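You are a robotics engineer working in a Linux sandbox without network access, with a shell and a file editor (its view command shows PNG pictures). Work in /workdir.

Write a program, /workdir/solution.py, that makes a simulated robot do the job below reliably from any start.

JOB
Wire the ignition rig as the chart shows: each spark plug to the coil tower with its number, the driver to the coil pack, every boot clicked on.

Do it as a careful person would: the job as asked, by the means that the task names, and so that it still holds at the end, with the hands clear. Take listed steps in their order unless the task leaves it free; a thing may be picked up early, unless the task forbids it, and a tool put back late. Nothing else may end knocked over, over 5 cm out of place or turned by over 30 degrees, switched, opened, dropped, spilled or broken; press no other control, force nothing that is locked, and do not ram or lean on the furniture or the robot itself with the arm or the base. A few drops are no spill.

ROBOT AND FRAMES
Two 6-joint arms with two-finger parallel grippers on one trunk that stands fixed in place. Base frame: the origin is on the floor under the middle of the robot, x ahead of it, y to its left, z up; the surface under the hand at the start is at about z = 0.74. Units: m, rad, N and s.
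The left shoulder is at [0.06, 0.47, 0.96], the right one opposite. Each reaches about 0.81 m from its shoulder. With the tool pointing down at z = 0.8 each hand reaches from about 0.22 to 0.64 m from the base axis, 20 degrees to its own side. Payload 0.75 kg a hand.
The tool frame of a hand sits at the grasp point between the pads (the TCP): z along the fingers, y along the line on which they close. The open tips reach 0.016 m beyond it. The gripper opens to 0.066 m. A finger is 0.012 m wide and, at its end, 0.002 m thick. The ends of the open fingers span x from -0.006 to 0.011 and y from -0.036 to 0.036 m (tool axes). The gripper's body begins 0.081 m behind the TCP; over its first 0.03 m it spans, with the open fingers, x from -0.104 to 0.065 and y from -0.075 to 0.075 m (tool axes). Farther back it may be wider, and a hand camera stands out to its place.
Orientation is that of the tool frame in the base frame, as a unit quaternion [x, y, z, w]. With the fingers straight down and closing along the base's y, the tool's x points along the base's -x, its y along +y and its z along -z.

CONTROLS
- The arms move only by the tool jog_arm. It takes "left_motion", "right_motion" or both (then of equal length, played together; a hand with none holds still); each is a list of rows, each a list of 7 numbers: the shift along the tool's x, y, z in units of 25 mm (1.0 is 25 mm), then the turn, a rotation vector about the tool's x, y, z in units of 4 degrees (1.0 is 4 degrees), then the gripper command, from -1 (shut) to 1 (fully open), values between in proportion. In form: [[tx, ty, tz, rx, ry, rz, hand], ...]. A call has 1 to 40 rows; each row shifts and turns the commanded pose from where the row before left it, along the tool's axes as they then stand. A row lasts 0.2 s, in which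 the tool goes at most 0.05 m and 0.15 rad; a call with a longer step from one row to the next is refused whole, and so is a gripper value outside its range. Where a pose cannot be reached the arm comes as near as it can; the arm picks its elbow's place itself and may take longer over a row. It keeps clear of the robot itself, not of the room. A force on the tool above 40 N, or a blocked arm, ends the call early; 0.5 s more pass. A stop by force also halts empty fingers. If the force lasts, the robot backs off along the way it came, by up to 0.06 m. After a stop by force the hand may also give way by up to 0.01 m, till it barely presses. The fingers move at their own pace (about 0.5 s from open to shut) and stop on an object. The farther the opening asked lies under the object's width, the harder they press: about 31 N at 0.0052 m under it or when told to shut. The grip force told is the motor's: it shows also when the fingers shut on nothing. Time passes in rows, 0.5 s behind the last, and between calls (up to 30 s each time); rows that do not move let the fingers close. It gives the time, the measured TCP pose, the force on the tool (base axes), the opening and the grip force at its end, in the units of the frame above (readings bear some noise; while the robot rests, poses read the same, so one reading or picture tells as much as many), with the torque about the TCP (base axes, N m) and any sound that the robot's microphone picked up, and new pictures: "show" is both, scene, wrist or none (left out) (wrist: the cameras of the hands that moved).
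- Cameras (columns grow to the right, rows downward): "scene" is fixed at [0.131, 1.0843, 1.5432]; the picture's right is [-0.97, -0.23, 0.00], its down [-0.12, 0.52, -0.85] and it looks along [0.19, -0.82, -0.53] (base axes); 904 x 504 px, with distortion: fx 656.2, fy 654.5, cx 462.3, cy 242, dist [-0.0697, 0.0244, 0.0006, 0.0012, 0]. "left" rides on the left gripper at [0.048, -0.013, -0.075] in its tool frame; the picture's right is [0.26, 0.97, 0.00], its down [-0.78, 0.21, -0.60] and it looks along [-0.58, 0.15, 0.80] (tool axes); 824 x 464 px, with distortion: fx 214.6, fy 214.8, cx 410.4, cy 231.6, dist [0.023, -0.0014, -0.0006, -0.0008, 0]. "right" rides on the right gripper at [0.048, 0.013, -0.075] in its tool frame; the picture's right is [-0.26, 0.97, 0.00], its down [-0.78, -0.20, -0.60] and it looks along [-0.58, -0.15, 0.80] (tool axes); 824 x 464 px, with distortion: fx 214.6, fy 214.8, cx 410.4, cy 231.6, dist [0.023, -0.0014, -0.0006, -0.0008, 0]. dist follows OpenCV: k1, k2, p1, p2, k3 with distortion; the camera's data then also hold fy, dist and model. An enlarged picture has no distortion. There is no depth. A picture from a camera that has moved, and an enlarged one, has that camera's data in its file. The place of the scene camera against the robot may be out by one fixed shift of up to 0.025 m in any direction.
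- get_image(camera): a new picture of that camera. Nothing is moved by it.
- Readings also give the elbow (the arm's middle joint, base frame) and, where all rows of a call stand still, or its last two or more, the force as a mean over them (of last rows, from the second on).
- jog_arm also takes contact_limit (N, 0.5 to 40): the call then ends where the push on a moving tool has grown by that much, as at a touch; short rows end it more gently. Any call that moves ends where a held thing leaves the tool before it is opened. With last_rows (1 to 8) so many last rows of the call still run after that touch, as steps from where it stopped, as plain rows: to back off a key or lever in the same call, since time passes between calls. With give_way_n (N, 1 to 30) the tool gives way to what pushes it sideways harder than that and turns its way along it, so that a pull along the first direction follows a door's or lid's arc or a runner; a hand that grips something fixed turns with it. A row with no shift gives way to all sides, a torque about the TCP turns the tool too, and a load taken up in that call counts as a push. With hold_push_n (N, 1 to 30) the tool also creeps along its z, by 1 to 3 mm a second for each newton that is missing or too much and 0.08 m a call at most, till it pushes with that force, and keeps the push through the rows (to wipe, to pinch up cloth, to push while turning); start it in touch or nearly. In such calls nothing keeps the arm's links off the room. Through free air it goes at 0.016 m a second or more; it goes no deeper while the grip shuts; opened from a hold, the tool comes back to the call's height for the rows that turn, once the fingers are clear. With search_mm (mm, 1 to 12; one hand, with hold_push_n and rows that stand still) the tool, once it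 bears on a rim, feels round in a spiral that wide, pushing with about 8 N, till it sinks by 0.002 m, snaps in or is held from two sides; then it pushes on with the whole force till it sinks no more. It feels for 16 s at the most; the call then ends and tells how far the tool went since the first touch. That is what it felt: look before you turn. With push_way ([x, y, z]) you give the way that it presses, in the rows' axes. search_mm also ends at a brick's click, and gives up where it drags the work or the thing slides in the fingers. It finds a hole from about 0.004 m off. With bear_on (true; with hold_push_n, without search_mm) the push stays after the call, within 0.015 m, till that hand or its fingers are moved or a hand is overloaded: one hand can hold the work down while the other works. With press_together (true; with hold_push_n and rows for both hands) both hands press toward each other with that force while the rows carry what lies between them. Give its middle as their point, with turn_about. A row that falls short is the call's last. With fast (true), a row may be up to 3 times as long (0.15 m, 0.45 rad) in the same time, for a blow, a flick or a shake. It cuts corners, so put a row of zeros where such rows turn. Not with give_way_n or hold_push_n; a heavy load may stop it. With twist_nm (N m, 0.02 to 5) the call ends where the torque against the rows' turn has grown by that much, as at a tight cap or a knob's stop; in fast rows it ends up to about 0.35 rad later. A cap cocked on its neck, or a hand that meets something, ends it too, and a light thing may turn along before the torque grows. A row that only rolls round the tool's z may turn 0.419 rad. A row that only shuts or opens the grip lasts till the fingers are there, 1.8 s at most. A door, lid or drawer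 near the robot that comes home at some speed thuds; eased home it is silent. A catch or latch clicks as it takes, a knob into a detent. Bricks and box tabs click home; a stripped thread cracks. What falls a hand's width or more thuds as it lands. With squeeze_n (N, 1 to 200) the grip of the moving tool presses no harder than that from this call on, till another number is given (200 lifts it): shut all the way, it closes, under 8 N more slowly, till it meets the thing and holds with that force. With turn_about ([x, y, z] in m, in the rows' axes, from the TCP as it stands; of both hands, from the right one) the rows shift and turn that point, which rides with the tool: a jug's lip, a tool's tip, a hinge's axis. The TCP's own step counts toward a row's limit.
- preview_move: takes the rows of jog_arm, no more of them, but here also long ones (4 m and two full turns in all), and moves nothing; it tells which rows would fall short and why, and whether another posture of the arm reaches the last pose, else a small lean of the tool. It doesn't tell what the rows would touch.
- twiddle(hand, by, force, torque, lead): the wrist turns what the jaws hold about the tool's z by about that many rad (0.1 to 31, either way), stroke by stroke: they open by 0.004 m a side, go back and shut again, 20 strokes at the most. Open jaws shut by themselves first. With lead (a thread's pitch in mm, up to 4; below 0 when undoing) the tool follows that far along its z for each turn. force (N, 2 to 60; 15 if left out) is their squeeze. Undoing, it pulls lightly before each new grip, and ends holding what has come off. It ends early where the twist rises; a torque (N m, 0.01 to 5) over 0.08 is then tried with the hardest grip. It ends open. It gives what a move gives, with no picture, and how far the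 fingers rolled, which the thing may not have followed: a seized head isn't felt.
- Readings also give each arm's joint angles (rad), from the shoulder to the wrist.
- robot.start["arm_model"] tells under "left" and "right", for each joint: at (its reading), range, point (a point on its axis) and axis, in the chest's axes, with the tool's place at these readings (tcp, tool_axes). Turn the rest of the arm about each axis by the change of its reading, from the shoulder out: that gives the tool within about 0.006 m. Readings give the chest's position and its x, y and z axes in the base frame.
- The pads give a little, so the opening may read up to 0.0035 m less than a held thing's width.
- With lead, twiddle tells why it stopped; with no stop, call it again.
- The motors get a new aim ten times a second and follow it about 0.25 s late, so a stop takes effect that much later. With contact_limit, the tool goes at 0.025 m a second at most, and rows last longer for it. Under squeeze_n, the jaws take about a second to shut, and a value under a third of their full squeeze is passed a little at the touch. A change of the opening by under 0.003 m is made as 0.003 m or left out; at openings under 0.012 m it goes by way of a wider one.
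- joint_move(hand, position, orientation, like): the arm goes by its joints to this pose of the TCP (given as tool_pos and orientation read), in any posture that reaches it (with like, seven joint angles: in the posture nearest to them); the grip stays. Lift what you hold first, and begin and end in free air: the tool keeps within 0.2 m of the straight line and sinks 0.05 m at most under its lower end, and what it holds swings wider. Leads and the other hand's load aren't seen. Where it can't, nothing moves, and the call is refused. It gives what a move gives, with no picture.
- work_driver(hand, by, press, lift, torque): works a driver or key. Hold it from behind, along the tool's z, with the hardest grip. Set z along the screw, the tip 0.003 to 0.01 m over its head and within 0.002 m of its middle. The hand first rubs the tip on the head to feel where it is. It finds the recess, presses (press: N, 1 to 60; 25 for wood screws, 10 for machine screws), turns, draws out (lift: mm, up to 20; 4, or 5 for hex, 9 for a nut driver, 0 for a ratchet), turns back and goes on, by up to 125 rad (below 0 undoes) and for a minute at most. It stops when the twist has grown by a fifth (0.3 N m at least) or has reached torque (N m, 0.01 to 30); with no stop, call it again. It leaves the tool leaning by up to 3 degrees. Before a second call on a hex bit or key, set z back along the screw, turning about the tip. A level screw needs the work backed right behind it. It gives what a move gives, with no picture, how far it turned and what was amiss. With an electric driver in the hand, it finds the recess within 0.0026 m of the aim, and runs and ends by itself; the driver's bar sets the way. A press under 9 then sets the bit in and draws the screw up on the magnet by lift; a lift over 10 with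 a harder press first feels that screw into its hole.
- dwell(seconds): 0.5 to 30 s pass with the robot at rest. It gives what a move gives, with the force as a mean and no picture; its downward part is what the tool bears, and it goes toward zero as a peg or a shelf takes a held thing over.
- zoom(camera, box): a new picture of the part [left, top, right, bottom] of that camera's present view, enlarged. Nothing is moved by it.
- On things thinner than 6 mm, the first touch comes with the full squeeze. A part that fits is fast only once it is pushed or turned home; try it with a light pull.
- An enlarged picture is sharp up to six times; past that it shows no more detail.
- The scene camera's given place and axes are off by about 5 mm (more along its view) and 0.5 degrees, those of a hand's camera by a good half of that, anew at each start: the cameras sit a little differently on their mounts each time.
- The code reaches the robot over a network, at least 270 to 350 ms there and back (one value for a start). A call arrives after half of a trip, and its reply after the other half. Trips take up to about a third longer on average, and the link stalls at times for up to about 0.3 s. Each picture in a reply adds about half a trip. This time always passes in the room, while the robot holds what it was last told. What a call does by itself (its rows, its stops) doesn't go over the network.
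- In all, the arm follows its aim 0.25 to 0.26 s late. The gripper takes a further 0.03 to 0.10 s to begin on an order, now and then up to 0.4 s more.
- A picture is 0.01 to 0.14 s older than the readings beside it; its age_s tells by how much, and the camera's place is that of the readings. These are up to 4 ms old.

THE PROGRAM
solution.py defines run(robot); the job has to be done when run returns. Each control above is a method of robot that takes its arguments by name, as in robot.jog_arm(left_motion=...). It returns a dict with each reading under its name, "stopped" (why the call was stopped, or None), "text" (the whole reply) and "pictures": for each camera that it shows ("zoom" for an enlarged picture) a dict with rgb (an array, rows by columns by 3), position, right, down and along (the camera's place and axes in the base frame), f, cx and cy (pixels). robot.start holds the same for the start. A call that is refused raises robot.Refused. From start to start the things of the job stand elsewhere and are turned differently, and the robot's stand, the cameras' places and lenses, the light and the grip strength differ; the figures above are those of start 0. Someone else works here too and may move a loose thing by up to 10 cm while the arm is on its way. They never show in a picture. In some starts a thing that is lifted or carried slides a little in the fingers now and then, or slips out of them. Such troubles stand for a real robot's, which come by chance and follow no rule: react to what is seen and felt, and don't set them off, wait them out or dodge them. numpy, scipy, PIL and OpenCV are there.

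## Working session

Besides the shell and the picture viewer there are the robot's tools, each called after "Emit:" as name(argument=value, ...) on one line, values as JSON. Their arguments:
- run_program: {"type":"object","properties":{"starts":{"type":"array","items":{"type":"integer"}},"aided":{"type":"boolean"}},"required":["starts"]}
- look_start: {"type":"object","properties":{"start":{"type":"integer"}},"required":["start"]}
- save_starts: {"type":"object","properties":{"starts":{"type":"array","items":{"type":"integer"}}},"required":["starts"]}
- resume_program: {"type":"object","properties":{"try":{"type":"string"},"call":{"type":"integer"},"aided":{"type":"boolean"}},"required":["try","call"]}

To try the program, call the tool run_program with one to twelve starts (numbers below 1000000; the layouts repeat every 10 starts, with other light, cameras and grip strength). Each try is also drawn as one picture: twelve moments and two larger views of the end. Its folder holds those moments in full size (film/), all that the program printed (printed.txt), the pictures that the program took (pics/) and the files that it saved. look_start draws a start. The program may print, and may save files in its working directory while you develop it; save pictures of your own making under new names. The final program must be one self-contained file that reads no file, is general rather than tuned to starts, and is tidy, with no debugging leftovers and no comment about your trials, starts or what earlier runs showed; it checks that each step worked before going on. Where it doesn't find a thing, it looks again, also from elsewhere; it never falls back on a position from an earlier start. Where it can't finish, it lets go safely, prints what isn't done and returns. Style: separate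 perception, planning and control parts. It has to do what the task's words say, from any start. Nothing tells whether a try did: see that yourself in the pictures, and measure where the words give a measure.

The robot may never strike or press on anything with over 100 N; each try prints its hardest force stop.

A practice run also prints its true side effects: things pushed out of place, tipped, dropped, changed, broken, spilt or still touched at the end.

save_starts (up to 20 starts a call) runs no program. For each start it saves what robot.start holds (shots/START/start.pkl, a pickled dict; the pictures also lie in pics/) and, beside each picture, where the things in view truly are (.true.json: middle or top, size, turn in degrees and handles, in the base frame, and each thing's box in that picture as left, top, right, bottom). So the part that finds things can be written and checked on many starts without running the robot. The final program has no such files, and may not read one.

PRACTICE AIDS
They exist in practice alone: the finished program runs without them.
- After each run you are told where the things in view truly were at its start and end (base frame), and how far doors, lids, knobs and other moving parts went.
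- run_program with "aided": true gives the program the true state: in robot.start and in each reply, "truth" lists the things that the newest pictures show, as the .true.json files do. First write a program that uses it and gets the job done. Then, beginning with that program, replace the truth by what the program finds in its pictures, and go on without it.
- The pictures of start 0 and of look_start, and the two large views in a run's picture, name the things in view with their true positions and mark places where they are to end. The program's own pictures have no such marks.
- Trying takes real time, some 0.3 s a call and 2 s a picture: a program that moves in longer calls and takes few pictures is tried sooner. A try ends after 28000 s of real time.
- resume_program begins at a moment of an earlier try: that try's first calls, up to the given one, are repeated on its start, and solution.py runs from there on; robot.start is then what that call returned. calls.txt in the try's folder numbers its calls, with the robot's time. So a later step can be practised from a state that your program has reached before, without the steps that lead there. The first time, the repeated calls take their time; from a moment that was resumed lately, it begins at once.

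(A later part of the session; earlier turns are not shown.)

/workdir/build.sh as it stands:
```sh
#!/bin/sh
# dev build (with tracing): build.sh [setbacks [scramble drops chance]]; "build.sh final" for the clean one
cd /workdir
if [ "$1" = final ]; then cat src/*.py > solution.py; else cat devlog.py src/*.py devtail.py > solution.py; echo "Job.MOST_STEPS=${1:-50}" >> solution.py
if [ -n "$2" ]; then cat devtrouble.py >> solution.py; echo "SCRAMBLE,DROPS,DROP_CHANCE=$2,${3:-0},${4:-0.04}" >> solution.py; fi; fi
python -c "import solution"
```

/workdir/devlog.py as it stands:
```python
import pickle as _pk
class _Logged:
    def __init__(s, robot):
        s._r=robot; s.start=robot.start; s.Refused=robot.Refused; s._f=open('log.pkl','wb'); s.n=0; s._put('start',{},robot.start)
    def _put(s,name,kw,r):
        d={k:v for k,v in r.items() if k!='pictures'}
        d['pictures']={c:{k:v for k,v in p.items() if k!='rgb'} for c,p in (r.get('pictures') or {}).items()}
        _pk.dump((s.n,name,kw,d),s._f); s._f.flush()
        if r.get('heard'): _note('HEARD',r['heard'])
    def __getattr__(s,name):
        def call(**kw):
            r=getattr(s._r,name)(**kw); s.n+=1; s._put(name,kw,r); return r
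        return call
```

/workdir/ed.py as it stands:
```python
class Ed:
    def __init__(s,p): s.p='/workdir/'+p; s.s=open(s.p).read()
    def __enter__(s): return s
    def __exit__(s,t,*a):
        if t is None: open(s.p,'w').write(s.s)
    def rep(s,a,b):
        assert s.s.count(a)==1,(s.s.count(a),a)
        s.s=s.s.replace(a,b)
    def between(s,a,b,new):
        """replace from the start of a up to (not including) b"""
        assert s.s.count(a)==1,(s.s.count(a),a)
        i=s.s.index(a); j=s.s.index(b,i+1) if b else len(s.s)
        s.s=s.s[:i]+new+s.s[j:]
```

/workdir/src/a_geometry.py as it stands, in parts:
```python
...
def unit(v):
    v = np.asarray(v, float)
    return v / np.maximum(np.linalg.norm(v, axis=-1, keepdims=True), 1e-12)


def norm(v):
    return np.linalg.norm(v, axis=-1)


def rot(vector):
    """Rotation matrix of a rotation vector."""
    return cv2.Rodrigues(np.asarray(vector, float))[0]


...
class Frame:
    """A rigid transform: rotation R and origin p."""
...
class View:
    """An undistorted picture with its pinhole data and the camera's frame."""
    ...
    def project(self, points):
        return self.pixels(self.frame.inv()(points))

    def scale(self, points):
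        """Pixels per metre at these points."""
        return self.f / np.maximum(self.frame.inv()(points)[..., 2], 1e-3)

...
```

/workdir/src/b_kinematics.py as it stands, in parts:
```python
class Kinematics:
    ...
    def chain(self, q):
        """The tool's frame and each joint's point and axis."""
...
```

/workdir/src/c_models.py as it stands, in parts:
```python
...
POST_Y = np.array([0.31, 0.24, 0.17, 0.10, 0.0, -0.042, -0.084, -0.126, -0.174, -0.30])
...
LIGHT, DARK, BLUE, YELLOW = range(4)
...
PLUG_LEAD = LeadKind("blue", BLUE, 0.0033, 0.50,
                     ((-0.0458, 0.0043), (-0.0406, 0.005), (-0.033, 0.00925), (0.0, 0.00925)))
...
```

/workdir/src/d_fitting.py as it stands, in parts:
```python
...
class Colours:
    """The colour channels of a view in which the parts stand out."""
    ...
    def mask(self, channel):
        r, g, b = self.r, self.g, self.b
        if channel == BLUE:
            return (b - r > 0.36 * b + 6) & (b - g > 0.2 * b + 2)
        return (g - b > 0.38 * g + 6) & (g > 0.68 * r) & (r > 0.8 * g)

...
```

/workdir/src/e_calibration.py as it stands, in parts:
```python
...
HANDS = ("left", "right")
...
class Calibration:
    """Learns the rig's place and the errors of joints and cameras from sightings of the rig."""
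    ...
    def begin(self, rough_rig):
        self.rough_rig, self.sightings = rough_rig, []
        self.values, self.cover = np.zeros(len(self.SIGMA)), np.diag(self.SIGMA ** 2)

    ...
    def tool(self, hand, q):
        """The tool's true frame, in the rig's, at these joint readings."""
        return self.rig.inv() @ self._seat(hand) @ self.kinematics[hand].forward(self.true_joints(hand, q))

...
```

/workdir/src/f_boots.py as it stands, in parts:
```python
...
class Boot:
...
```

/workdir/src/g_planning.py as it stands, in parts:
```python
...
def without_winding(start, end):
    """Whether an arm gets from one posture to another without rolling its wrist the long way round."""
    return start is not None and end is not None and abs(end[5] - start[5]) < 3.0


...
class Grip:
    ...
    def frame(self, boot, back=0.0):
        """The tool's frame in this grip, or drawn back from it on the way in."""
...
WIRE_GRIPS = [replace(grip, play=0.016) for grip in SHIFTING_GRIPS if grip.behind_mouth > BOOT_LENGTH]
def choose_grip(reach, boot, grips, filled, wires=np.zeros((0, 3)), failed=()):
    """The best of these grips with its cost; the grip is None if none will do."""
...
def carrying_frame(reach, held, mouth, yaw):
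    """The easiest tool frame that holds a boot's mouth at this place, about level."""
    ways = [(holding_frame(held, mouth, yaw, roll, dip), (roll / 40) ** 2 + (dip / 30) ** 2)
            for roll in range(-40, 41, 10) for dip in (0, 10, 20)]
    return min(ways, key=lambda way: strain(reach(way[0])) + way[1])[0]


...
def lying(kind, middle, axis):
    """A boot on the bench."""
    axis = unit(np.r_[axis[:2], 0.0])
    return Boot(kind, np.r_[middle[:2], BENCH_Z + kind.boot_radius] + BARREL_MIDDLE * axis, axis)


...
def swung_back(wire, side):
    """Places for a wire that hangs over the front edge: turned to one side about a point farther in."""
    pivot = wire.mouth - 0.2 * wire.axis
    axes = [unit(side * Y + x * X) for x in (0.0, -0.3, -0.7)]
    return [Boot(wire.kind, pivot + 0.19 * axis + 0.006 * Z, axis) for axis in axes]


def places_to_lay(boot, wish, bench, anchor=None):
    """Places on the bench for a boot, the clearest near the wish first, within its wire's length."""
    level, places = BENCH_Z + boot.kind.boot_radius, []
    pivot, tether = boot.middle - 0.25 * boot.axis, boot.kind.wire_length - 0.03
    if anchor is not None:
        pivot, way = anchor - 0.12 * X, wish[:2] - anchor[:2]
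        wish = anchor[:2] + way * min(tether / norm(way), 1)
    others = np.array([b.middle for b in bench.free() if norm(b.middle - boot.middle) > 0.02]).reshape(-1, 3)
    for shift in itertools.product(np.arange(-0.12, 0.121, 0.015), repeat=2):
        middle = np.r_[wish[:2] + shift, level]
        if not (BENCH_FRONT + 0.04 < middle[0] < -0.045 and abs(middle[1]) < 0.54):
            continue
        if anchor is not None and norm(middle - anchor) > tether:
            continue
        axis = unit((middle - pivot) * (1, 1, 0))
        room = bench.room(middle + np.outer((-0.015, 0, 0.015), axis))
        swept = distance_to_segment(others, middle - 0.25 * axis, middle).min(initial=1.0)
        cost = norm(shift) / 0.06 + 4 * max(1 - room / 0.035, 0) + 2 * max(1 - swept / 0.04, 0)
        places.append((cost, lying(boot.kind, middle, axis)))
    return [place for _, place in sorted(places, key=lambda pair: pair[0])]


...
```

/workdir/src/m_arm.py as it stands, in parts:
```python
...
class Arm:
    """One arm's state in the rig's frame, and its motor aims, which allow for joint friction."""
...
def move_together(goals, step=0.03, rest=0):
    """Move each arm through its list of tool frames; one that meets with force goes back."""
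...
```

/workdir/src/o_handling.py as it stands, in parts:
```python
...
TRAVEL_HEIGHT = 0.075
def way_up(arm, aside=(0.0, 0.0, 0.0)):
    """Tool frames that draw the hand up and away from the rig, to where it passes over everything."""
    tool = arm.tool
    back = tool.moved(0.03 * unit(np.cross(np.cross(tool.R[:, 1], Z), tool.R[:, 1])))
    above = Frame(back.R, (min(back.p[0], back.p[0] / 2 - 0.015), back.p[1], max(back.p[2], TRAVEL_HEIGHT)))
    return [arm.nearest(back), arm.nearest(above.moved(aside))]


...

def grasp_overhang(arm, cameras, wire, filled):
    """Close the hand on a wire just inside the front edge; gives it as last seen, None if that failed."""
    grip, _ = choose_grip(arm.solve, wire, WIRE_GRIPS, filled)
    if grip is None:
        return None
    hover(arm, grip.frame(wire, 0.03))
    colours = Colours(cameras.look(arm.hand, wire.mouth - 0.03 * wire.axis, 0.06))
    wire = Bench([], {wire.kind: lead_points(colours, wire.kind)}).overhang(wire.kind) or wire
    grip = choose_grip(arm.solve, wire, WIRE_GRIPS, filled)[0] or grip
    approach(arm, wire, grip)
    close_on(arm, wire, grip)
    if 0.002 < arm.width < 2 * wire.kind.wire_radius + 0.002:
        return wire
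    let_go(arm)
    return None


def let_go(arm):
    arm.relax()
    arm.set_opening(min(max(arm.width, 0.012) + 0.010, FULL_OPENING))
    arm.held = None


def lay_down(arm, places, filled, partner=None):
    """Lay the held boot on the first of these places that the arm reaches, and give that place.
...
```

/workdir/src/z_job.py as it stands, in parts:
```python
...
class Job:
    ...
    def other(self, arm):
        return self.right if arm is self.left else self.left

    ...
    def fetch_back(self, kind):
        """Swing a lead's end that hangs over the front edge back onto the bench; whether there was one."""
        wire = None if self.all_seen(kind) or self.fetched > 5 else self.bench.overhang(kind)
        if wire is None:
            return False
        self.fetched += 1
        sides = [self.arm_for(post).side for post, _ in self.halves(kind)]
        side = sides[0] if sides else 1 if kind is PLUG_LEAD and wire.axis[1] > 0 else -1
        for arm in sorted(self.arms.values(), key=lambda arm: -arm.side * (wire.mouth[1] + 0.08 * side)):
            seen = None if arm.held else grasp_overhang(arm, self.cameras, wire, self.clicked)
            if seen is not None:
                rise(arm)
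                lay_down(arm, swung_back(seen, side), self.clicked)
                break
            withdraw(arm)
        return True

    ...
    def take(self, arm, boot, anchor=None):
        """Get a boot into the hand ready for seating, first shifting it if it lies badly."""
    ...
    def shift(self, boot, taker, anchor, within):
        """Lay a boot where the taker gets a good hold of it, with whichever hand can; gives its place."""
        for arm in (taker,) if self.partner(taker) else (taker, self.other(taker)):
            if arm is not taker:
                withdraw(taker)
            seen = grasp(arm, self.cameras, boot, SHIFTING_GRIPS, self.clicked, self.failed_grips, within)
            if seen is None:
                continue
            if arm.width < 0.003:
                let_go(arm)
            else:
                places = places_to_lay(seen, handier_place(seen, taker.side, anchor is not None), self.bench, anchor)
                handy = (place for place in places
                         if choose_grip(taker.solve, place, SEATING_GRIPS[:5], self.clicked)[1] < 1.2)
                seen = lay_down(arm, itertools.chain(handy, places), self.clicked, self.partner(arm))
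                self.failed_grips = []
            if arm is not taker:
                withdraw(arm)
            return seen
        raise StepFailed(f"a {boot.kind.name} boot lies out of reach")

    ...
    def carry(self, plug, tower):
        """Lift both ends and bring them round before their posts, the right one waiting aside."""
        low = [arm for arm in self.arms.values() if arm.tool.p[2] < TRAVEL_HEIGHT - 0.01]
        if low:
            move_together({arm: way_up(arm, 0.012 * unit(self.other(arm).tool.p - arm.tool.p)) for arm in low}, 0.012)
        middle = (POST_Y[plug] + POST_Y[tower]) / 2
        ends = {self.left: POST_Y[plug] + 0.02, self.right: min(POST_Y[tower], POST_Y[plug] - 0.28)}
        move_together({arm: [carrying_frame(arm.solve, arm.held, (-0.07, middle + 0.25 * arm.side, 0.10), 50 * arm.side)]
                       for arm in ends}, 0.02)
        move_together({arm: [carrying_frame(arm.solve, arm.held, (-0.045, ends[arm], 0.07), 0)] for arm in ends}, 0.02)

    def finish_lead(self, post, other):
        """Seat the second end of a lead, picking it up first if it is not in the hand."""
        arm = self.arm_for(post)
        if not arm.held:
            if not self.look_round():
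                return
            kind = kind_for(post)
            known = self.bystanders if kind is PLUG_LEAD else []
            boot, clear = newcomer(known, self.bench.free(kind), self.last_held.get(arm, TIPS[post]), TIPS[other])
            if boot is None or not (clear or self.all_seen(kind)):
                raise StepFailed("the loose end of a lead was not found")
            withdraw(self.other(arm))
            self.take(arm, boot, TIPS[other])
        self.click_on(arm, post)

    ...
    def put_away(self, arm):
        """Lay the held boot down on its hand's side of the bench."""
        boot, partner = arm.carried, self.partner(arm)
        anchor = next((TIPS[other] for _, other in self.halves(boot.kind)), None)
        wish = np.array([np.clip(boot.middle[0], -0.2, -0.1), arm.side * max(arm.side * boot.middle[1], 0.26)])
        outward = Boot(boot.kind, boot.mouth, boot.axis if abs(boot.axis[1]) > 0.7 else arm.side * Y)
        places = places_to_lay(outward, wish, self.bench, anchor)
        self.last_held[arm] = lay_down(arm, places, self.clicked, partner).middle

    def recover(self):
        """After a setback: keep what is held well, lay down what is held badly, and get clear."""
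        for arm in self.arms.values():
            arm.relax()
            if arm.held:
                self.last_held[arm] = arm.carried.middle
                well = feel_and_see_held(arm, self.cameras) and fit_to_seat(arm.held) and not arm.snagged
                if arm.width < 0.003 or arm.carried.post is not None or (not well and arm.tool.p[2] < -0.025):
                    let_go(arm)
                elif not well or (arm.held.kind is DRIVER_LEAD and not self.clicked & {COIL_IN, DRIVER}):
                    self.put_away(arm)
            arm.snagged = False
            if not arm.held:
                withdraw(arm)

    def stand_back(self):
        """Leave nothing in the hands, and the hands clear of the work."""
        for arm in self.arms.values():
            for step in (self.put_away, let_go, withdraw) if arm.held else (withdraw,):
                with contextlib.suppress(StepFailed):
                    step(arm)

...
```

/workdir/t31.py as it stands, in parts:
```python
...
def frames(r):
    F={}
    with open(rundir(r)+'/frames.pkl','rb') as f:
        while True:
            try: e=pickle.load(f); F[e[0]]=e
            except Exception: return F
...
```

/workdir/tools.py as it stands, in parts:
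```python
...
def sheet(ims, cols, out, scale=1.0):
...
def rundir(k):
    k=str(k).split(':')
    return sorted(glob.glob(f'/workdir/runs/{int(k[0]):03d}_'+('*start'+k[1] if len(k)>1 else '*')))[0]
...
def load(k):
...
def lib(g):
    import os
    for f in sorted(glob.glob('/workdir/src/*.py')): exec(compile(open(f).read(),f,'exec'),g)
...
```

View /workdir/view/a.jpg

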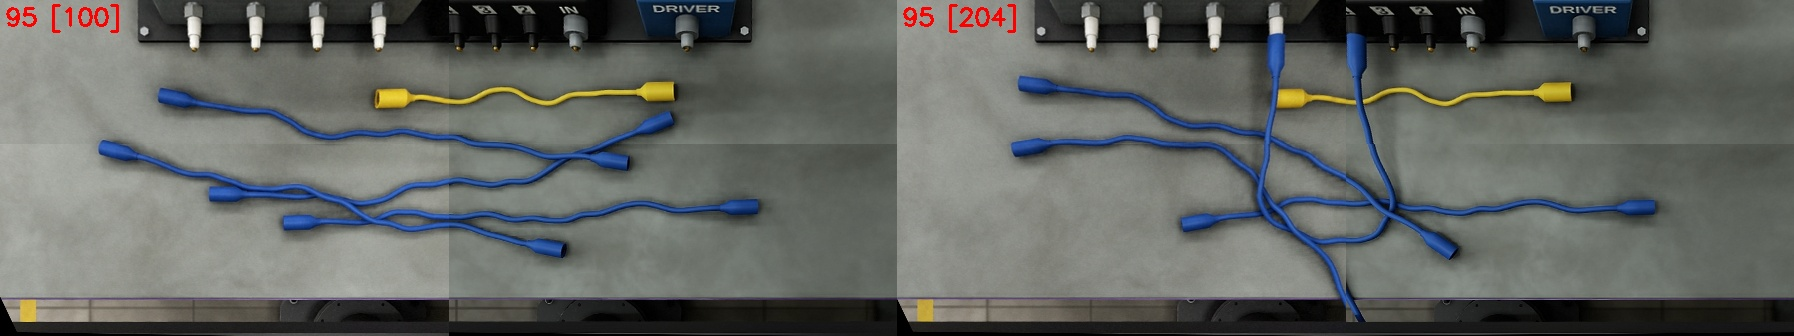

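```bash
cd /workdir
cat > t32.py <<'E'
import glob,re,sys,numpy as np
rows=[]
for f in sorted(sum([glob.glob(f'/workdir/runs/{int(r):03d}*/trace.txt') for r in sys.argv[1:]],[])):
    held=[];k=0;pend={};hand=None;take={}
    for l in open(f,errors='ignore'):
        m=re.match(r'\d+ +(take|seat) (left|right)',l)
        if m: mode,hand=m[1],m[2]
        if re.match(r'\d+ +carry ',l): k+=1; pend=dict(take); pair=l.split()[-2]
        m=re.search(r'held -> True <b \[([^\]]+)\] \[([^\]]+)\]',l)
        if m:
            p=np.array(m[1].split(),float); a=np.array(m[2].split(),float); pitch=np.degrees(np.arctan2(a[2],-a[0]))
            if mode=='take': take[hand]=(p,pitch)
            elif hand in pend: q,pp=pend.pop(hand); rows.append((f[14:25],k,pair,hand,pitch-pp,np.linalg.norm(p-q)))
for k in (1,2,3,4):
    for h in ('left','right'):
        a=np.array([r[4] for r in rows if r[1]==k and r[3]==h]); print(k,h,len(a),np.round(np.percentile(a,[0,10,50,90,100])))
print([(r[0],r[1],r[2],r[3][0],round(r[4])) for r in rows if abs(r[4])>8])
E
python t32.py 16 19 20
```

```text
1 left 30 [-4. -2.  0.  0.  1.]
1 right 30 [-3. -0.  1.  1.  1.]
2 left 29 [-8. -1.  0.  0.  1.]
2 right 29 [-1. -0.  1.  1.  2.]
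3 left 29 [-16.  -2.  -1.   0.   0.]
3 right 28 [-3. -1.  0.  1.  1.]
4 left 29 [-3. -1.  0.  0.  0.]
4 right 29 [-7. -1.  1.  1.  1.]
[('020_start90', 3, '1', 'l', -16)]
```

```bash
cd /workdir && cat tools.py | head -40; cat > t33.py <<'E'
from tools import *
lib(globals())
import sys
def views(run,start,first=0):
    L=load(f'{run}:{start}'); F={}
    with open(rundir(f'{run}:{start}')+'/frames.pkl','rb') as f:
        while True:
            try: e=pickle.load(f); F[e[0]]=e
            except Exception: break
    ns=[n for n in sorted(F) if n>=first and F[n][2][2]>0.33 and F[n][3] is not None][:4]; out=[]
    for n in ns:
        v=View(L[n][3]['pictures']['zoom']); v.frame=Frame(F[n][1],F[n][2]); out.append(v)
    return out
if __name__=='__main__':
    ims=[]
    for a,k,c in(((20,95,90),0,(-.19,.13)),((16,53,0),3,(-.1,-.05)),((16,50,0),2,(-.08,.1))):
        v=views(*a)[k]; p=v.project(np.array([*c,-.045])).astype(int); x0=np.clip(p[0]-130,0,824-260); y0=np.clip(p[1]-45,0,460-90)
        col=Colours(v); b=cv2.GaussianBlur(v.rgb[...,2].astype(np.float32),(0,0),.7); m=col.mask(BLUE)
        crop=lambda i:cv2.resize(i[y0:y0+90,x0:x0+260],None,fx=3,fy=3,interpolation=cv2.INTER_CUBIC)
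        top=np.percentile(b[m],90); g=(np.clip((b/top-.55)/.5,0,1)*255*m).astype(np.uint8)
        ims+=[crop(v.rgb[...,::-1]),crop(np.dstack([g]*3))]; print(v.scale(np.array([*c,-.045])))
    sheet(ims,2,'view/a.jpg')
E
python t33.py
```

```text
import cv2, numpy as np
def sheet(ims, cols, out, scale=1.0):
    ims=[cv2.imread(i) if isinstance(i,str) else i for i in ims]
    ims=[cv2.resize(i,None,fx=scale,fy=scale,interpolation=cv2.INTER_AREA if scale<1 else cv2.INTER_CUBIC) if scale!=1 else i for i in ims]
    h=max(i.shape[0] for i in ims); w=max(i.shape[1] for i in ims)
    rows=(len(ims)+cols-1)//cols
    S=np.zeros((rows*h,cols*w,3),np.uint8)
    for k,i in enumerate(ims):
        r,c=divmod(k,cols); S[r*h:r*h+i.shape[0],c*w:c*w+i.shape[1]]=i
    cv2.imwrite(out,S)
import pickle,glob
def rundir(k):
    k=str(k).split(':')
    return sorted(glob.glob(f'/workdir/runs/{int(k[0]):03d}_'+('*start'+k[1] if len(k)>1 else '*')))[0]
class Pic(dict):
    def __missing__(s,k):
        if k=='rgb' and 'png' in s: return cv2.imread(s['png'])[...,::-1].copy()
        if k=='rgb': return cv2.imdecode(np.frombuffer(s['jpg'],np.uint8),1)[...,::-1].copy()
        raise KeyError(k)
def load(k):
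    out=[]
    with open(rundir(k)+'/log.pkl','rb') as f:
        while True:
            try: e=pickle.load(f)
            except Exception: break
            e[3]['pictures']={c:Pic(p) for c,p in e[3]['pictures'].items()}
            out.append(e)
    for c in('zoom','scene','left','right'):
        fs=sorted(glob.glob(rundir(k)+f'/pics/*_{c}.png'),key=lambda f:int(f.split('/')[-1].split('_')[0])); ps=[e[3]['pictures'][c] for e in out if c in e[3]['pictures']]
        if len(fs)==len(ps):
            for f,p in zip(fs,ps): p['png']=f
    return out
np.set_printoptions(precision=2,suppress=True,linewidth=200)
def lib(g):
    import os
    for f in sorted(glob.glob('/workdir/src/*.py')): exec(compile(open(f).read(),f,'exec'),g)
def draw_fit(view,place,fit,im=None):
    im=view.rgb[...,::-1].copy() if im is None else im
    if fit:
        for p,m in zip(view.pixels(place(fit.outline[:,:3])),fit.matched): cv2.circle(im,(int(p[0]*8),int(p[1]*8)),12,(0,255,0) if m else (0,0,255),-1,cv2.LINE_AA,3)
1046.3917456617799
1108.1683284100845
1073.7433099263983
```

View /workdir/view/a.jpg

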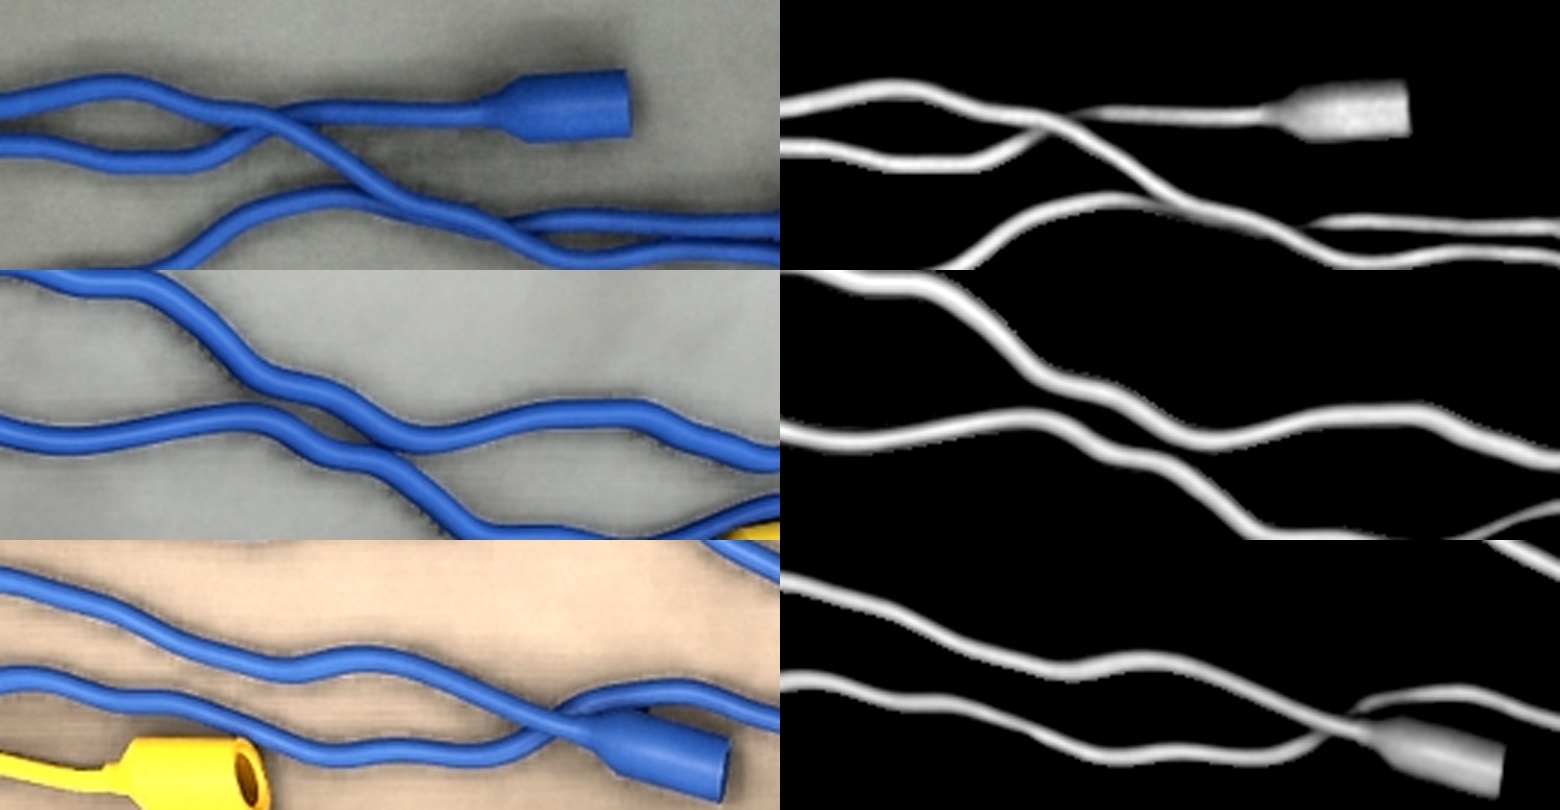

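```bash
cd /workdir && python - <<'E'
from ed import Ed
with Ed('src/g_planning.py') as e:
    e.rep('''def places_to_lay(boot, wish, bench, anchor=None):''','''def swinging_grips(reach, wire, side):
    """The grips of an overhanging wire that leave the wrist room to swing it to this side."""
    return [grip for grip in WIRE_GRIPS if any(without_winding(reach(grip.frame(wire)), reach(grip.frame(place)))
                                               for place in swung_back(wire, side))]


def any_way_round(places):
    """These places, and then the same ones turned more and more."""
    for turn, place in itertools.product(np.radians((0, 40, -40, 80, -80, 130, -130)), places):
        yield lying(place.kind, place.middle, rot(Z * turn) @ place.axis)


def places_to_lay(boot, wish, bench, anchor=None):''')
with Ed('src/o_handling.py') as e:
    e.rep('def grasp_overhang(arm, cameras, wire, filled):','def grasp_overhang(arm, cameras, wire, grips, filled):')
    e.rep('grip, _ = choose_grip(arm.solve, wire, WIRE_GRIPS, filled)','grip, _ = choose_grip(arm.solve, wire, grips, filled)')
    e.rep('grip = choose_grip(arm.solve, wire, WIRE_GRIPS, filled)[0] or grip','grip = choose_grip(arm.solve, wire, grips, filled)[0] or grip')
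with Ed('src/z_job.py') as e:
    e.rep('''            seen = None if arm.held else grasp_overhang(arm, self.cameras, wire, self.clicked)
            if seen is not None:
''','''            if arm.held:
                continue
            seen = grasp_overhang(arm, self.cameras, wire, swinging_grips(arm.solve, wire, side), self.clicked)
            if seen is not None:
''')
    e.rep('''        self.last_held[arm] = lay_down(arm, places, self.clicked, partner).middle
''','''        try:
            self.last_held[arm] = lay_down(arm, any_way_round(places), self.clicked, partner).middle
        except StepFailed:
            let_go(arm)
''')
    e.rep('(self.put_away, let_go, withdraw) if','(self.put_away, withdraw) if')
    e.rep('itertools.chain(handy, places)','itertools.chain(handy, any_way_round(places))')
    e.between('        low = [arm for arm in self.arms.values()','    def finish_lead(','''        lifts = {arm: way_up(arm, 0.018 * unit(self.other(arm).tool.p - arm.tool.p))
                 for arm in self.arms.values() if arm.tool.p[2] < TRAVEL_HEIGHT - 0.01}
        if lifts:
            move_together(lifts, 0.012)
        middle = (POST_Y[plug] + POST_Y[tower]) / 2
        apart = {arm: middle + 0.225 * arm.side for arm in self.arms.values()}
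        ends = {self.left: POST_Y[plug] + 0.02, self.right: min(POST_Y[tower], POST_Y[plug] - 0.28)}
        for x, y, z, yaw in ((-0.075, apart, 0.085, 50), (-0.045, ends, 0.07, 0)):
            move_together({arm: [carrying_frame(arm.solve, arm.held, (x, y[arm], z), yaw * arm.side)]
                           for arm in self.arms.values()}, 0.02)

''')
E
./build.sh 36 3 0 0; sed -n 1,25p t31.py
```

```text
from tools import *
lib(globals())
import sys
def frames(r):
    F={}
    with open(rundir(r)+'/frames.pkl','rb') as f:
        while True:
            try: e=pickle.load(f); F[e[0]]=e
            except Exception: return F
def bench_at(r,first):
    L=load(r); F=frames(r); ns=[n for n in sorted(F) if n>=first and F[n][2][2]>0.33 and F[n][3] is not None][:4]
    boots=[]; P={PLUG_LEAD:[],DRIVER_LEAD:[]}; V=[]
    for n in ns:
        v=View(L[n][3]['pictures']['zoom']); v.frame=Frame(F[n][1],F[n][2]); c=Colours(v); V.append(v)
        for k in P: boots+=[placed_from_afar(b,v.frame.p) for b in find_boots(c,k)]; P[k].append(lead_points(c,k))
    return Bench(distinct(boots),{k:np.vstack(P[k]) for k in P}),V
if __name__=='__main__':
  ims=[]
  for r,first in [(f'16:{s}',0) for s in range(50,60)]+[('15:48',222),('15:49',99999)]:
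    if first==99999:
        F=frames(r); first=[n for n in sorted(F) if F[n][2][2]>0.33][-4]
    b,V=bench_at(r,first); o=[b.overhang(k) for k in b.leads]
    print(r,len(b.boots),'cross',b.crossed(),in_harms_way(b.free(DRIVER_LEAD)) if b.free(DRIVER_LEAD) else None,[None if w is None else (w.mouth.round(3),w.axis.round(2)) for w in o])
    im=np.zeros((250,600,3),np.uint8); px=lambda p:(np.c_[(.6-p[:,1])*500,(.18-p[:,0])*500]).astype(int)
    for k,col in ((PLUG_LEAD,(255,120,0)),(DRIVER_LEAD,(0,255,255))):
```

```bash
cd /workdir && cat > t34.py <<'E'
from tools import *
lib(globals())
import time
L=load('20:95'); start=L[0][3]
if 'arm_model' not in start: start=pickle.load(open(sorted(glob.glob('shots/*/start.pkl'))[0],'rb'))
class Lk: pass
lk=Lk(); lk.start=start
for rx,ry in((.5,.04),(.5,-.06),(.55,.04)):
  cal=Calibration(start); cal.begin(Frame(p=(rx,ry,.79))); arms={h:Arm(lk,h,cal) for h in HANDS}
  for y in (-.25,-.12,0.005,.12,.25):
    out=[]
    for ay in (-1.2,-.44,0,.44,1.2):
        wire=Boot(PLUG_LEAD,np.array([-.287,y,-.0408]),unit([-1,ay,0])); side=1 if ay>0 else -1; r='-'
        for arm in sorted(arms.values(),key=lambda a:-a.side*(y+.08*side)):
            g,c=choose_grip(arm.solve,wire,swinging_grips(arm.solve,wire,side),{3,5})
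            if g: r=f'{arm.hand[0]}({g.pitch},{g.roll},{g.turn})'; break
        out.append(r)
    print(rx,ry,y,out)
E
time python t34.py
```

```text
0.5 0.04 -0.25 ['r(0,12,180)', 'r(0,0,180)', 'r(0,0,180)', 'r(0,0,180)', 'r(0,12,0)']
0.5 0.04 -0.12 ['r(0,12,180)', 'r(0,0,180)', 'r(0,0,180)', 'r(0,0,0)', 'r(0,12,0)']
0.5 0.04 0.005 ['r(18,12,180)', 'r(0,12,180)', 'r(0,12,180)', 'l(0,0,180)', 'l(0,-12,180)']
0.5 0.04 0.12 ['l(0,-12,0)', 'l(0,0,180)', 'l(0,0,180)', 'l(0,0,180)', 'l(0,-12,180)']
0.5 0.04 0.25 ['l(0,12,180)', 'l(0,12,180)', 'l(0,12,180)', 'l(0,0,180)', 'l(0,-12,180)']
0.5 -0.06 -0.25 ['r(-18,0,180)', 'r(0,-12,180)', 'r(0,-12,180)', 'r(0,-12,180)', 'r(0,-12,180)']
0.5 -0.06 -0.12 ['r(0,12,180)', 'r(0,0,180)', 'r(0,0,180)', 'r(0,0,180)', 'r(0,12,0)']
0.5 -0.06 0.005 ['r(0,12,180)', 'r(0,0,180)', 'r(0,0,180)', 'l(0,-12,180)', 'l(18,-12,180)']
0.5 -0.06 0.12 ['l(0,-12,0)', 'l(0,0,0)', 'l(0,0,0)', 'l(0,0,180)', 'l(0,-12,180)']
0.5 -0.06 0.25 ['l(0,-12,0)', 'l(0,0,180)', 'l(0,0,180)', 'l(0,0,180)', 'l(0,-12,180)']
0.55 0.04 -0.25 ['r(0,0,180)', 'r(0,0,180)', 'r(0,0,180)', 'r(0,0,180)', 'r(0,0,180)']
0.55 0.04 -0.12 ['r(0,0,180)', 'r(0,0,180)', 'r(0,0,180)', 'r(0,0,0)', 'r(0,0,0)']
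0.55 0.04 0.005 ['r(18,0,180)', 'r(18,0,180)', 'r(0,12,180)', 'l(0,0,180)', 'l(0,0,180)']
0.55 0.04 0.12 ['l(0,0,0)', 'l(0,0,180)', 'l(0,0,0)', 'l(0,0,180)', 'l(0,0,180)']
0.55 0.04 0.25 ['l(0,-12,0)', 'l(0,0,180)', 'l(0,0,180)', 'l(0,0,180)', 'l(0,0,180)']
real	0m36.264s
user	0m36.268s
sys	0m0.122s
```

```bash
cd /workdir && ./build.sh 32 3 0 0 && tail -1 solution.py
```

```text
SCRAMBLE,DROPS,DROP_CHANCE=3,0,0
```

Emit:
run_program(starts=[95,100,101,102,103,105,107,108], aided=true)

```text
start 95: the program ran to its end; ended at 2657 s after 1714 calls; force stops 5, the hardest at 45 N; side effects: none; picture: runs/021_start95/film.png
truly, at the start (base frame, m): blue lead middle [0.264, 0.061, 0.745]; blue lead boot middle [0.276, 0.334, 0.749], turned -2.0 degrees; blue lead boot middle [0.252, -0.211, 0.749], turned 170.0 degrees; blue lead middle [0.307, -0.05, 0.745]; blue lead boot middle [0.297, 0.223, 0.749], turned 2.0 degrees; blue lead boot middle [0.315, -0.323, 0.749], turned -178.0 degrees; blue lead middle [0.381, 0.111, 0.747]; blue lead boot middle [0.45, 0.373, 0.749], turned -2.0 degrees; blue lead boot middle [0.261, -0.132, 0.757], turned 65.0 degrees; blue lead middle [0.351, 0.044, 0.745]; blue lead boot middle [0.332, 0.315, 0.749], turned 0.0 degrees; blue lead boot middle [0.419, -0.218, 0.749], turned -159.0 degrees; yellow lead middle [0.456, -0.056, 0.746]; yellow lead boot middle [0.451, 0.107, 0.751], turned -179.0 degrees; yellow lead boot middle [0.459, -0.219, 0.751], turned -179.0 degrees
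truly, at the end (base frame, m): blue lead middle [0.381, 0.119, 0.777]; blue lead boot middle [0.486, 0.212, 0.79], turned 75.0 degrees; blue lead boot middle [0.487, -0.044, 0.792], turned -93.0 degrees; blue lead middle [0.348, 0.066, 0.767]; blue lead boot middle [0.486, 0.14, 0.792], turned 83.0 degrees; blue lead boot middle [0.486, -0.003, 0.791], turned -98.0 degrees; blue lead middle [0.418, 0.067, 0.789]; blue lead boot middle [0.486, 0.279, 0.792], turned -70.0 degrees; blue lead middle [0.365, 0.198, 0.775]; blue lead boot middle [0.486, 0.35, 0.791], turned 87.0 degrees; blue lead boot middle [0.487, 0.04, 0.793], turned -85.0 degrees; yellow lead middle [0.402, -0.2, 0.781]; yellow lead boot middle [0.487, -0.134, 0.792], turned -87.0 degrees; yellow lead boot middle [0.487, -0.26, 0.792], turned -90.0 degrees
Setback: the boot slipped in the right hand.
Setback: a move was cut short: stopped in row 6 (right hand): the force on the tool passed its limit at 40 N (the readings are from after the stop); the commanded pose is now the measured one.
Setback: a move was cut short: stopped in row 7 (right hand): the force on the tool passed its limit at 40 N (the readings are from after the stop); the commanded pose is now the measured one.
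Setback: a blue boot is no longer where it was.
Setback: the other end of a lead was not made out.
Setback: a blue boot is no longer where it was.
Setback: a move was cut short: stopped in row 3 (right hand): the held thing left the tool; the commanded pose is now the measured one.
Setback: the boot slipped in the left hand.
Setback: a move was cut short: stopped in row 4 (right hand): the force on the tool passed its limit at 40 N (the readings are from after the stop); the commanded pose is now the measured one.
The rig is wired: all ten boots clicked on and were seen to sit home.

start 100: the program ran to its end; ended at 979 s after 708 calls; force stops 0; side effects: none; picture: runs/021_start100/film.png
truly, at the start (base frame, m): blue lead middle [0.249, -0.032, 0.745]; blue lead boot middle [0.27, 0.241, 0.749], turned -4.0 degrees; blue lead boot middle [0.228, -0.304, 0.749], turned 175.0 degrees; blue lead middle [0.386, -0.098, 0.745]; blue lead boot middle [0.432, 0.171, 0.75], turned 176.0 degrees; blue lead boot middle [0.351, -0.369, 0.749], turned -6.0 degrees; blue lead middle [0.372, 0.072, 0.745]; blue lead boot middle [0.391, 0.344, 0.749], turned -4.0 degrees; blue lead boot middle [0.353, -0.201, 0.749], turned 176.0 degrees; blue lead middle [0.426, 0.074, 0.745]; blue lead boot middle [0.435, 0.348, 0.749], turned -2.0 degrees; blue lead boot middle [0.413, -0.199, 0.749], turned 171.0 degrees; yellow lead middle [0.445, -0.148, 0.746]; yellow lead boot middle [0.442, 0.015, 0.751], turned -179.0 degrees; yellow lead boot middle [0.45, -0.311, 0.751], turned -179.0 degrees
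truly, at the end (base frame, m): blue lead middle [0.365, 0.145, 0.774]; blue lead boot middle [0.487, 0.3, 0.792], turned 92.0 degrees; blue lead boot middle [0.487, -0.01, 0.791], turned -101.0 degrees; blue lead middle [0.348, 0.016, 0.767]; blue lead boot middle [0.487, 0.09, 0.792], turned -79.0 degrees; blue lead boot middle [0.487, -0.052, 0.792], turned -88.0 degrees; blue lead middle [0.358, 0.037, 0.767]; blue lead boot middle [0.487, 0.16, 0.792], turned 100.0 degrees; blue lead boot middle [0.486, -0.093, 0.793], turned -67.0 degrees; blue lead middle [0.381, 0.048, 0.765]; blue lead boot middle [0.487, 0.23, 0.792], turned 86.0 degrees; blue lead boot middle [0.487, -0.136, 0.791], turned -140.0 degrees; yellow lead middle [0.403, -0.25, 0.782]; yellow lead boot middle [0.487, -0.184, 0.792], turned -89.0 degrees; yellow lead boot middle [0.487, -0.31, 0.792], turned -90.0 degrees
The rig is wired: all ten boots clicked on and were seen to sit home.

start 101: the program ran to its end; ended at 1044 s after 714 calls; force stops 0; side effects: none; picture: runs/021_start101/film.png
truly, at the start (base frame, m): blue lead middle [0.27, 0.099, 0.745]; blue lead boot middle [0.282, 0.372, 0.749], turned -2.0 degrees; blue lead boot middle [0.258, -0.173, 0.749], turned 177.0 degrees; blue lead middle [0.302, -0.012, 0.745]; blue lead boot middle [0.327, 0.26, 0.749], turned -6.0 degrees; blue lead boot middle [0.276, -0.284, 0.749], turned 175.0 degrees; blue lead middle [0.378, 0.135, 0.745]; blue lead boot middle [0.414, 0.406, 0.749], turned -10.0 degrees; blue lead boot middle [0.353, -0.137, 0.749], turned 173.0 degrees; blue lead middle [0.394, -0.022, 0.745]; blue lead boot middle [0.436, 0.247, 0.749], turned -12.0 degrees; blue lead boot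 middle [0.369, -0.294, 0.749], turned 175.0 degrees; yellow lead middle [0.467, -0.155, 0.746]; yellow lead boot middle [0.464, 0.008, 0.751], turned -179.0 degrees; yellow lead boot middle [0.47, -0.318, 0.751], turned -179.0 degrees
truly, at the end (base frame, m): blue lead middle [0.365, 0.196, 0.776]; blue lead boot middle [0.487, 0.04, 0.791], turned -93.0 degrees; blue lead middle [0.352, 0.07, 0.77]; blue lead boot middle [0.487, 0.14, 0.792], turned 92.0 degrees; blue lead boot middle [0.486, -0.003, 0.792], turned 88.0 degrees; blue lead middle [0.382, 0.096, 0.766]; blue lead boot middle [0.487, 0.28, 0.792], turned 90.0 degrees; blue lead boot middle [0.487, -0.086, 0.792], turned 123.0 degrees; blue lead middle [0.359, 0.084, 0.766]; blue lead boot middle [0.486, 0.21, 0.792], turned 88.0 degrees; blue lead boot middle [0.487, -0.044, 0.792], turned 98.0 degrees; yellow lead middle [0.403, -0.2, 0.781]; yellow lead boot middle [0.487, -0.134, 0.792], turned -77.0 degrees; yellow lead boot middle [0.487, -0.26, 0.792], turned -94.0 degrees
The rig is wired: all ten boots clicked on and were seen to sit home.

start 102: the program ran to its end; ended at 948 s after 669 calls; force stops 0; side effects: none; picture: runs/021_start102/film.png
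truly, at the start (base frame, m): blue lead middle [0.265, -0.033, 0.745]; blue lead boot middle [0.264, 0.24, 0.749], turned 0.0 degrees; blue lead boot middle [0.267, -0.306, 0.749], turned 180.0 degrees; blue lead middle [0.314, 0.089, 0.745]; blue lead boot middle [0.319, 0.362, 0.749], turned -1.0 degrees; blue lead boot middle [0.308, -0.184, 0.749], turned 179.0 degrees; blue lead middle [0.347, 0.017, 0.745]; blue lead boot middle [0.347, 0.289, 0.749], turned 0.0 degrees; blue lead boot middle [0.347, -0.257, 0.749], turned -180.0 degrees; blue lead middle [0.466, 0.099, 0.745]; blue lead boot middle [0.466, -0.174, 0.749], turned 180.0 degrees; yellow lead middle [0.438, -0.143, 0.746]; yellow lead boot middle [0.442, 0.019, 0.751], turned 179.0 degrees; yellow lead boot middle [0.434, -0.307, 0.751], turned 179.0 degrees
truly, at the end (base frame, m): blue lead middle [0.366, 0.145, 0.772]; blue lead boot middle [0.487, 0.3, 0.791], turned 83.0 degrees; blue lead boot middle [0.487, -0.01, 0.791], turned 122.0 degrees; blue lead middle [0.356, 0.038, 0.768]; blue lead boot middle [0.487, 0.16, 0.791], turned 68.0 degrees; blue lead boot middle [0.487, -0.094, 0.792], turned -111.0 degrees; blue lead middle [0.38, 0.045, 0.765]; blue lead boot middle [0.487, 0.229, 0.792], turned 86.0 degrees; blue lead boot middle [0.486, -0.136, 0.792], turned -99.0 degrees; blue lead middle [0.353, 0.018, 0.765]; blue lead boot middle [0.487, 0.091, 0.791], turned 81.0 degrees; blue lead boot middle [0.487, -0.052, 0.792], turned 99.0 degrees; yellow lead middle [0.401, -0.246, 0.792]; yellow lead boot middle [0.486, -0.184, 0.792], turned -94.0 degrees; yellow lead boot middle [0.487, -0.31, 0.792], turned -77.0 degrees
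The rig is wired: all ten boots clicked on and were seen to sit home.

start 103: the program ran to its end; ended at 1036 s after 720 calls; force stops 0; side effects: none; picture: runs/021_start103/film.png
truly, at the start (base frame, m): blue lead middle [0.384, -0.051, 0.745]; blue lead boot middle [0.418, 0.221, 0.749], turned -6.0 degrees; blue lead boot middle [0.353, -0.322, 0.749], turned 173.0 degrees; blue lead middle [0.287, -0.001, 0.745]; blue lead boot middle [0.307, 0.271, 0.749], turned -5.0 degrees; blue lead boot middle [0.265, -0.273, 0.749], turned 176.0 degrees; blue lead middle [0.331, 0.103, 0.745]; blue lead boot middle [0.318, 0.375, 0.749], turned 6.0 degrees; blue lead boot middle [0.314, -0.169, 0.749], turned 172.0 degrees; blue lead middle [0.415, 0.037, 0.745]; blue lead boot middle [0.443, 0.308, 0.749], turned -6.0 degrees; blue lead boot middle [0.386, -0.234, 0.749], turned 173.0 degrees; yellow lead middle [0.455, -0.047, 0.746]; yellow lead boot middle [0.432, 0.114, 0.751], turned -173.0 degrees; yellow lead boot middle [0.478, -0.209, 0.751], turned -172.0 degrees
truly, at the end (base frame, m): blue lead middle [0.365, 0.117, 0.766]; blue lead boot middle [0.487, 0.141, 0.792], turned 84.0 degrees; blue lead boot middle [0.487, -0.002, 0.792], turned -93.0 degrees; blue lead middle [0.381, 0.107, 0.775]; blue lead boot middle [0.486, 0.279, 0.792], turned 99.0 degrees; blue lead boot middle [0.486, -0.085, 0.791], turned -101.0 degrees; blue lead middle [0.368, 0.177, 0.764]; blue lead boot middle [0.487, 0.35, 0.792], turned 89.0 degrees; blue lead boot middle [0.486, 0.04, 0.79], turned -104.0 degrees; blue lead middle [0.364, 0.108, 0.771]; blue lead boot middle [0.487, 0.21, 0.792], turned -94.0 degrees; blue lead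 boot middle [0.486, -0.044, 0.791], turned -83.0 degrees; yellow lead middle [0.403, -0.2, 0.781]; yellow lead boot middle [0.487, -0.134, 0.792], turned -74.0 degrees; yellow lead boot middle [0.486, -0.26, 0.792], turned -93.0 degrees
The rig is wired: all ten boots clicked on and were seen to sit home.

start 105: the program ran to its end; ended at 1088 s after 755 calls; force stops 0; side effects: none; picture: runs/021_start105/film.png
truly, at the start (base frame, m): blue lead middle [0.264, 0.061, 0.745]; blue lead boot middle [0.276, 0.334, 0.749], turned -2.0 degrees; blue lead boot middle [0.252, -0.211, 0.749], turned 170.0 degrees; blue lead middle [0.307, -0.05, 0.745]; blue lead boot middle [0.297, 0.223, 0.749], turned 2.0 degrees; blue lead boot middle [0.315, -0.323, 0.749], turned -178.0 degrees; blue lead middle [0.381, 0.111, 0.747]; blue lead boot middle [0.451, 0.373, 0.749], turned -2.0 degrees; blue lead boot middle [0.261, -0.132, 0.757], turned 65.0 degrees; blue lead middle [0.351, 0.044, 0.745]; blue lead boot middle [0.332, 0.315, 0.749], turned -1.0 degrees; blue lead boot middle [0.419, -0.218, 0.749], turned -159.0 degrees; yellow lead middle [0.456, -0.056, 0.746]; yellow lead boot middle [0.451, 0.107, 0.751], turned -179.0 degrees; yellow lead boot middle [0.459, -0.219, 0.751], turned -179.0 degrees
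truly, at the end (base frame, m): blue lead middle [0.365, 0.196, 0.776]; blue lead boot middle [0.487, 0.35, 0.792], turned 89.0 degrees; blue lead middle [0.348, 0.068, 0.766]; blue lead boot middle [0.487, 0.14, 0.792], turned 86.0 degrees; blue lead middle [0.38, 0.098, 0.775]; blue lead boot middle [0.486, 0.28, 0.791], turned 112.0 degrees; blue lead middle [0.359, 0.083, 0.765]; blue lead boot middle [0.487, 0.21, 0.792], turned 89.0 degrees; blue lead boot middle [0.487, -0.044, 0.791], turned -101.0 degrees; yellow lead middle [0.402, -0.2, 0.783]; yellow lead boot middle [0.487, -0.134, 0.792], turned -80.0 degrees; yellow lead boot middle [0.487, -0.26, 0.793], turned -80.0 degrees
Setback: the right arm does not reach.
The rig is wired: all ten boots clicked on and were seen to sit home.

start 107: the program ran to its end; ended at 989 s after 698 calls; force stops 0; side effects: none; picture: runs/021_start107/film.png
truly, at the start (base frame, m): blue lead middle [0.299, -0.158, 0.745]; blue lead boot middle [0.29, 0.115, 0.749], turned 2.0 degrees; blue lead boot middle [0.309, -0.431, 0.749], turned -178.0 degrees; blue lead middle [0.373, -0.154, 0.745]; blue lead boot middle [0.374, 0.12, 0.749], turned 0.0 degrees; blue lead boot middle [0.374, -0.427, 0.749], turned -177.0 degrees; blue lead middle [0.442, 0.065, 0.747]; blue lead boot middle [0.438, 0.331, 0.749], turned -11.0 degrees; blue lead boot middle [0.529, -0.188, 0.751], turned -98.0 degrees; blue lead middle [0.47, -0.071, 0.745]; blue lead boot middle [0.465, 0.201, 0.749], turned -4.0 degrees; blue lead boot middle [0.521, -0.337, 0.749], turned -162.0 degrees; yellow lead middle [0.496, -0.099, 0.746]; yellow lead boot middle [0.481, 0.063, 0.751], turned -179.0 degrees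; yellow lead boot middle [0.517, -0.261, 0.751], turned -171.0 degrees
truly, at the end (base frame, m): blue lead middle [0.416, 0.093, 0.773]; blue lead boot middle [0.537, 0.25, 0.792], turned 81.0 degrees; blue lead boot middle [0.537, -0.06, 0.791], turned -130.0 degrees; blue lead middle [0.427, -0.007, 0.77]; blue lead boot middle [0.536, 0.179, 0.791], turned 59.0 degrees; blue lead boot middle [0.537, -0.186, 0.792], turned -113.0 degrees; blue lead middle [0.4, -0.033, 0.769]; blue lead boot middle [0.536, 0.041, 0.791], turned 94.0 degrees; blue lead boot middle [0.537, -0.102, 0.792], turned 87.0 degrees; blue lead middle [0.416, -0.017, 0.768]; blue lead boot middle [0.536, 0.11, 0.792], turned -89.0 degrees; blue lead boot middle [0.537, -0.144, 0.792], turned -91.0 degrees; yellow lead middle [0.452, -0.3, 0.784]; yellow lead boot middle [0.536, -0.234, 0.793], turned -111.0 degrees; yellow lead boot middle [0.537, -0.36, 0.792], turned 143.0 degrees
The rig is wired: all ten boots clicked on and were seen to sit home.

start 108: the program ran to its end; ended at 1222 s after 813 calls; force stops 0; side effects: none; picture: runs/021_start108/film.png
truly, at the start (base frame, m): blue lead middle [0.256, 0.061, 0.745]; blue lead boot middle [0.258, 0.335, 0.749], turned 0.0 degrees; blue lead boot middle [0.255, -0.211, 0.749], turned 179.0 degrees; blue lead middle [0.41, -0.194, 0.745]; blue lead boot middle [0.436, 0.078, 0.751], turned -173.0 degrees; blue lead boot middle [0.388, -0.466, 0.749], turned 174.0 degrees; blue lead middle [0.351, 0.005, 0.745]; blue lead boot middle [0.328, 0.277, 0.749], turned 5.0 degrees; blue lead boot middle [0.374, -0.267, 0.749], turned -175.0 degrees; blue lead middle [0.437, 0.003, 0.745]; blue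 lead boot middle [0.402, 0.273, 0.749], turned 3.0 degrees; blue lead boot middle [0.481, -0.266, 0.749], turned -174.0 degrees; yellow lead middle [0.472, -0.133, 0.759]; yellow lead boot middle [0.506, 0.019, 0.802], turned 38.0 degrees; yellow lead boot middle [0.448, -0.292, 0.751], turned 168.0 degrees
truly, at the end (base frame, m): blue lead middle [0.38, 0.0, 0.769]; blue lead boot middle [0.487, 0.179, 0.792], turned 91.0 degrees; blue lead middle [0.357, 0.009, 0.77]; blue lead boot middle [0.487, 0.04, 0.792], turned 83.0 degrees; blue lead middle [0.366, -0.008, 0.765]; blue lead boot middle [0.487, 0.11, 0.792], turned -88.0 degrees; blue lead boot middle [0.487, -0.144, 0.792], turned -92.0 degrees; blue lead middle [0.369, 0.078, 0.765]; blue lead boot middle [0.487, 0.249, 0.792], turned 91.0 degrees; blue lead boot middle [0.486, -0.06, 0.791], turned 148.0 degrees; yellow lead middle [0.403, -0.304, 0.785]; yellow lead boot middle [0.487, -0.234, 0.792], turned -92.0 degrees; yellow lead boot middle [0.486, -0.36, 0.793], turned -86.0 degrees
Setback: the boot slipped in the right hand.
Setback: the boot slipped in the right hand.
The rig is wired: all ten boots clicked on and were seen to sit home.
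```

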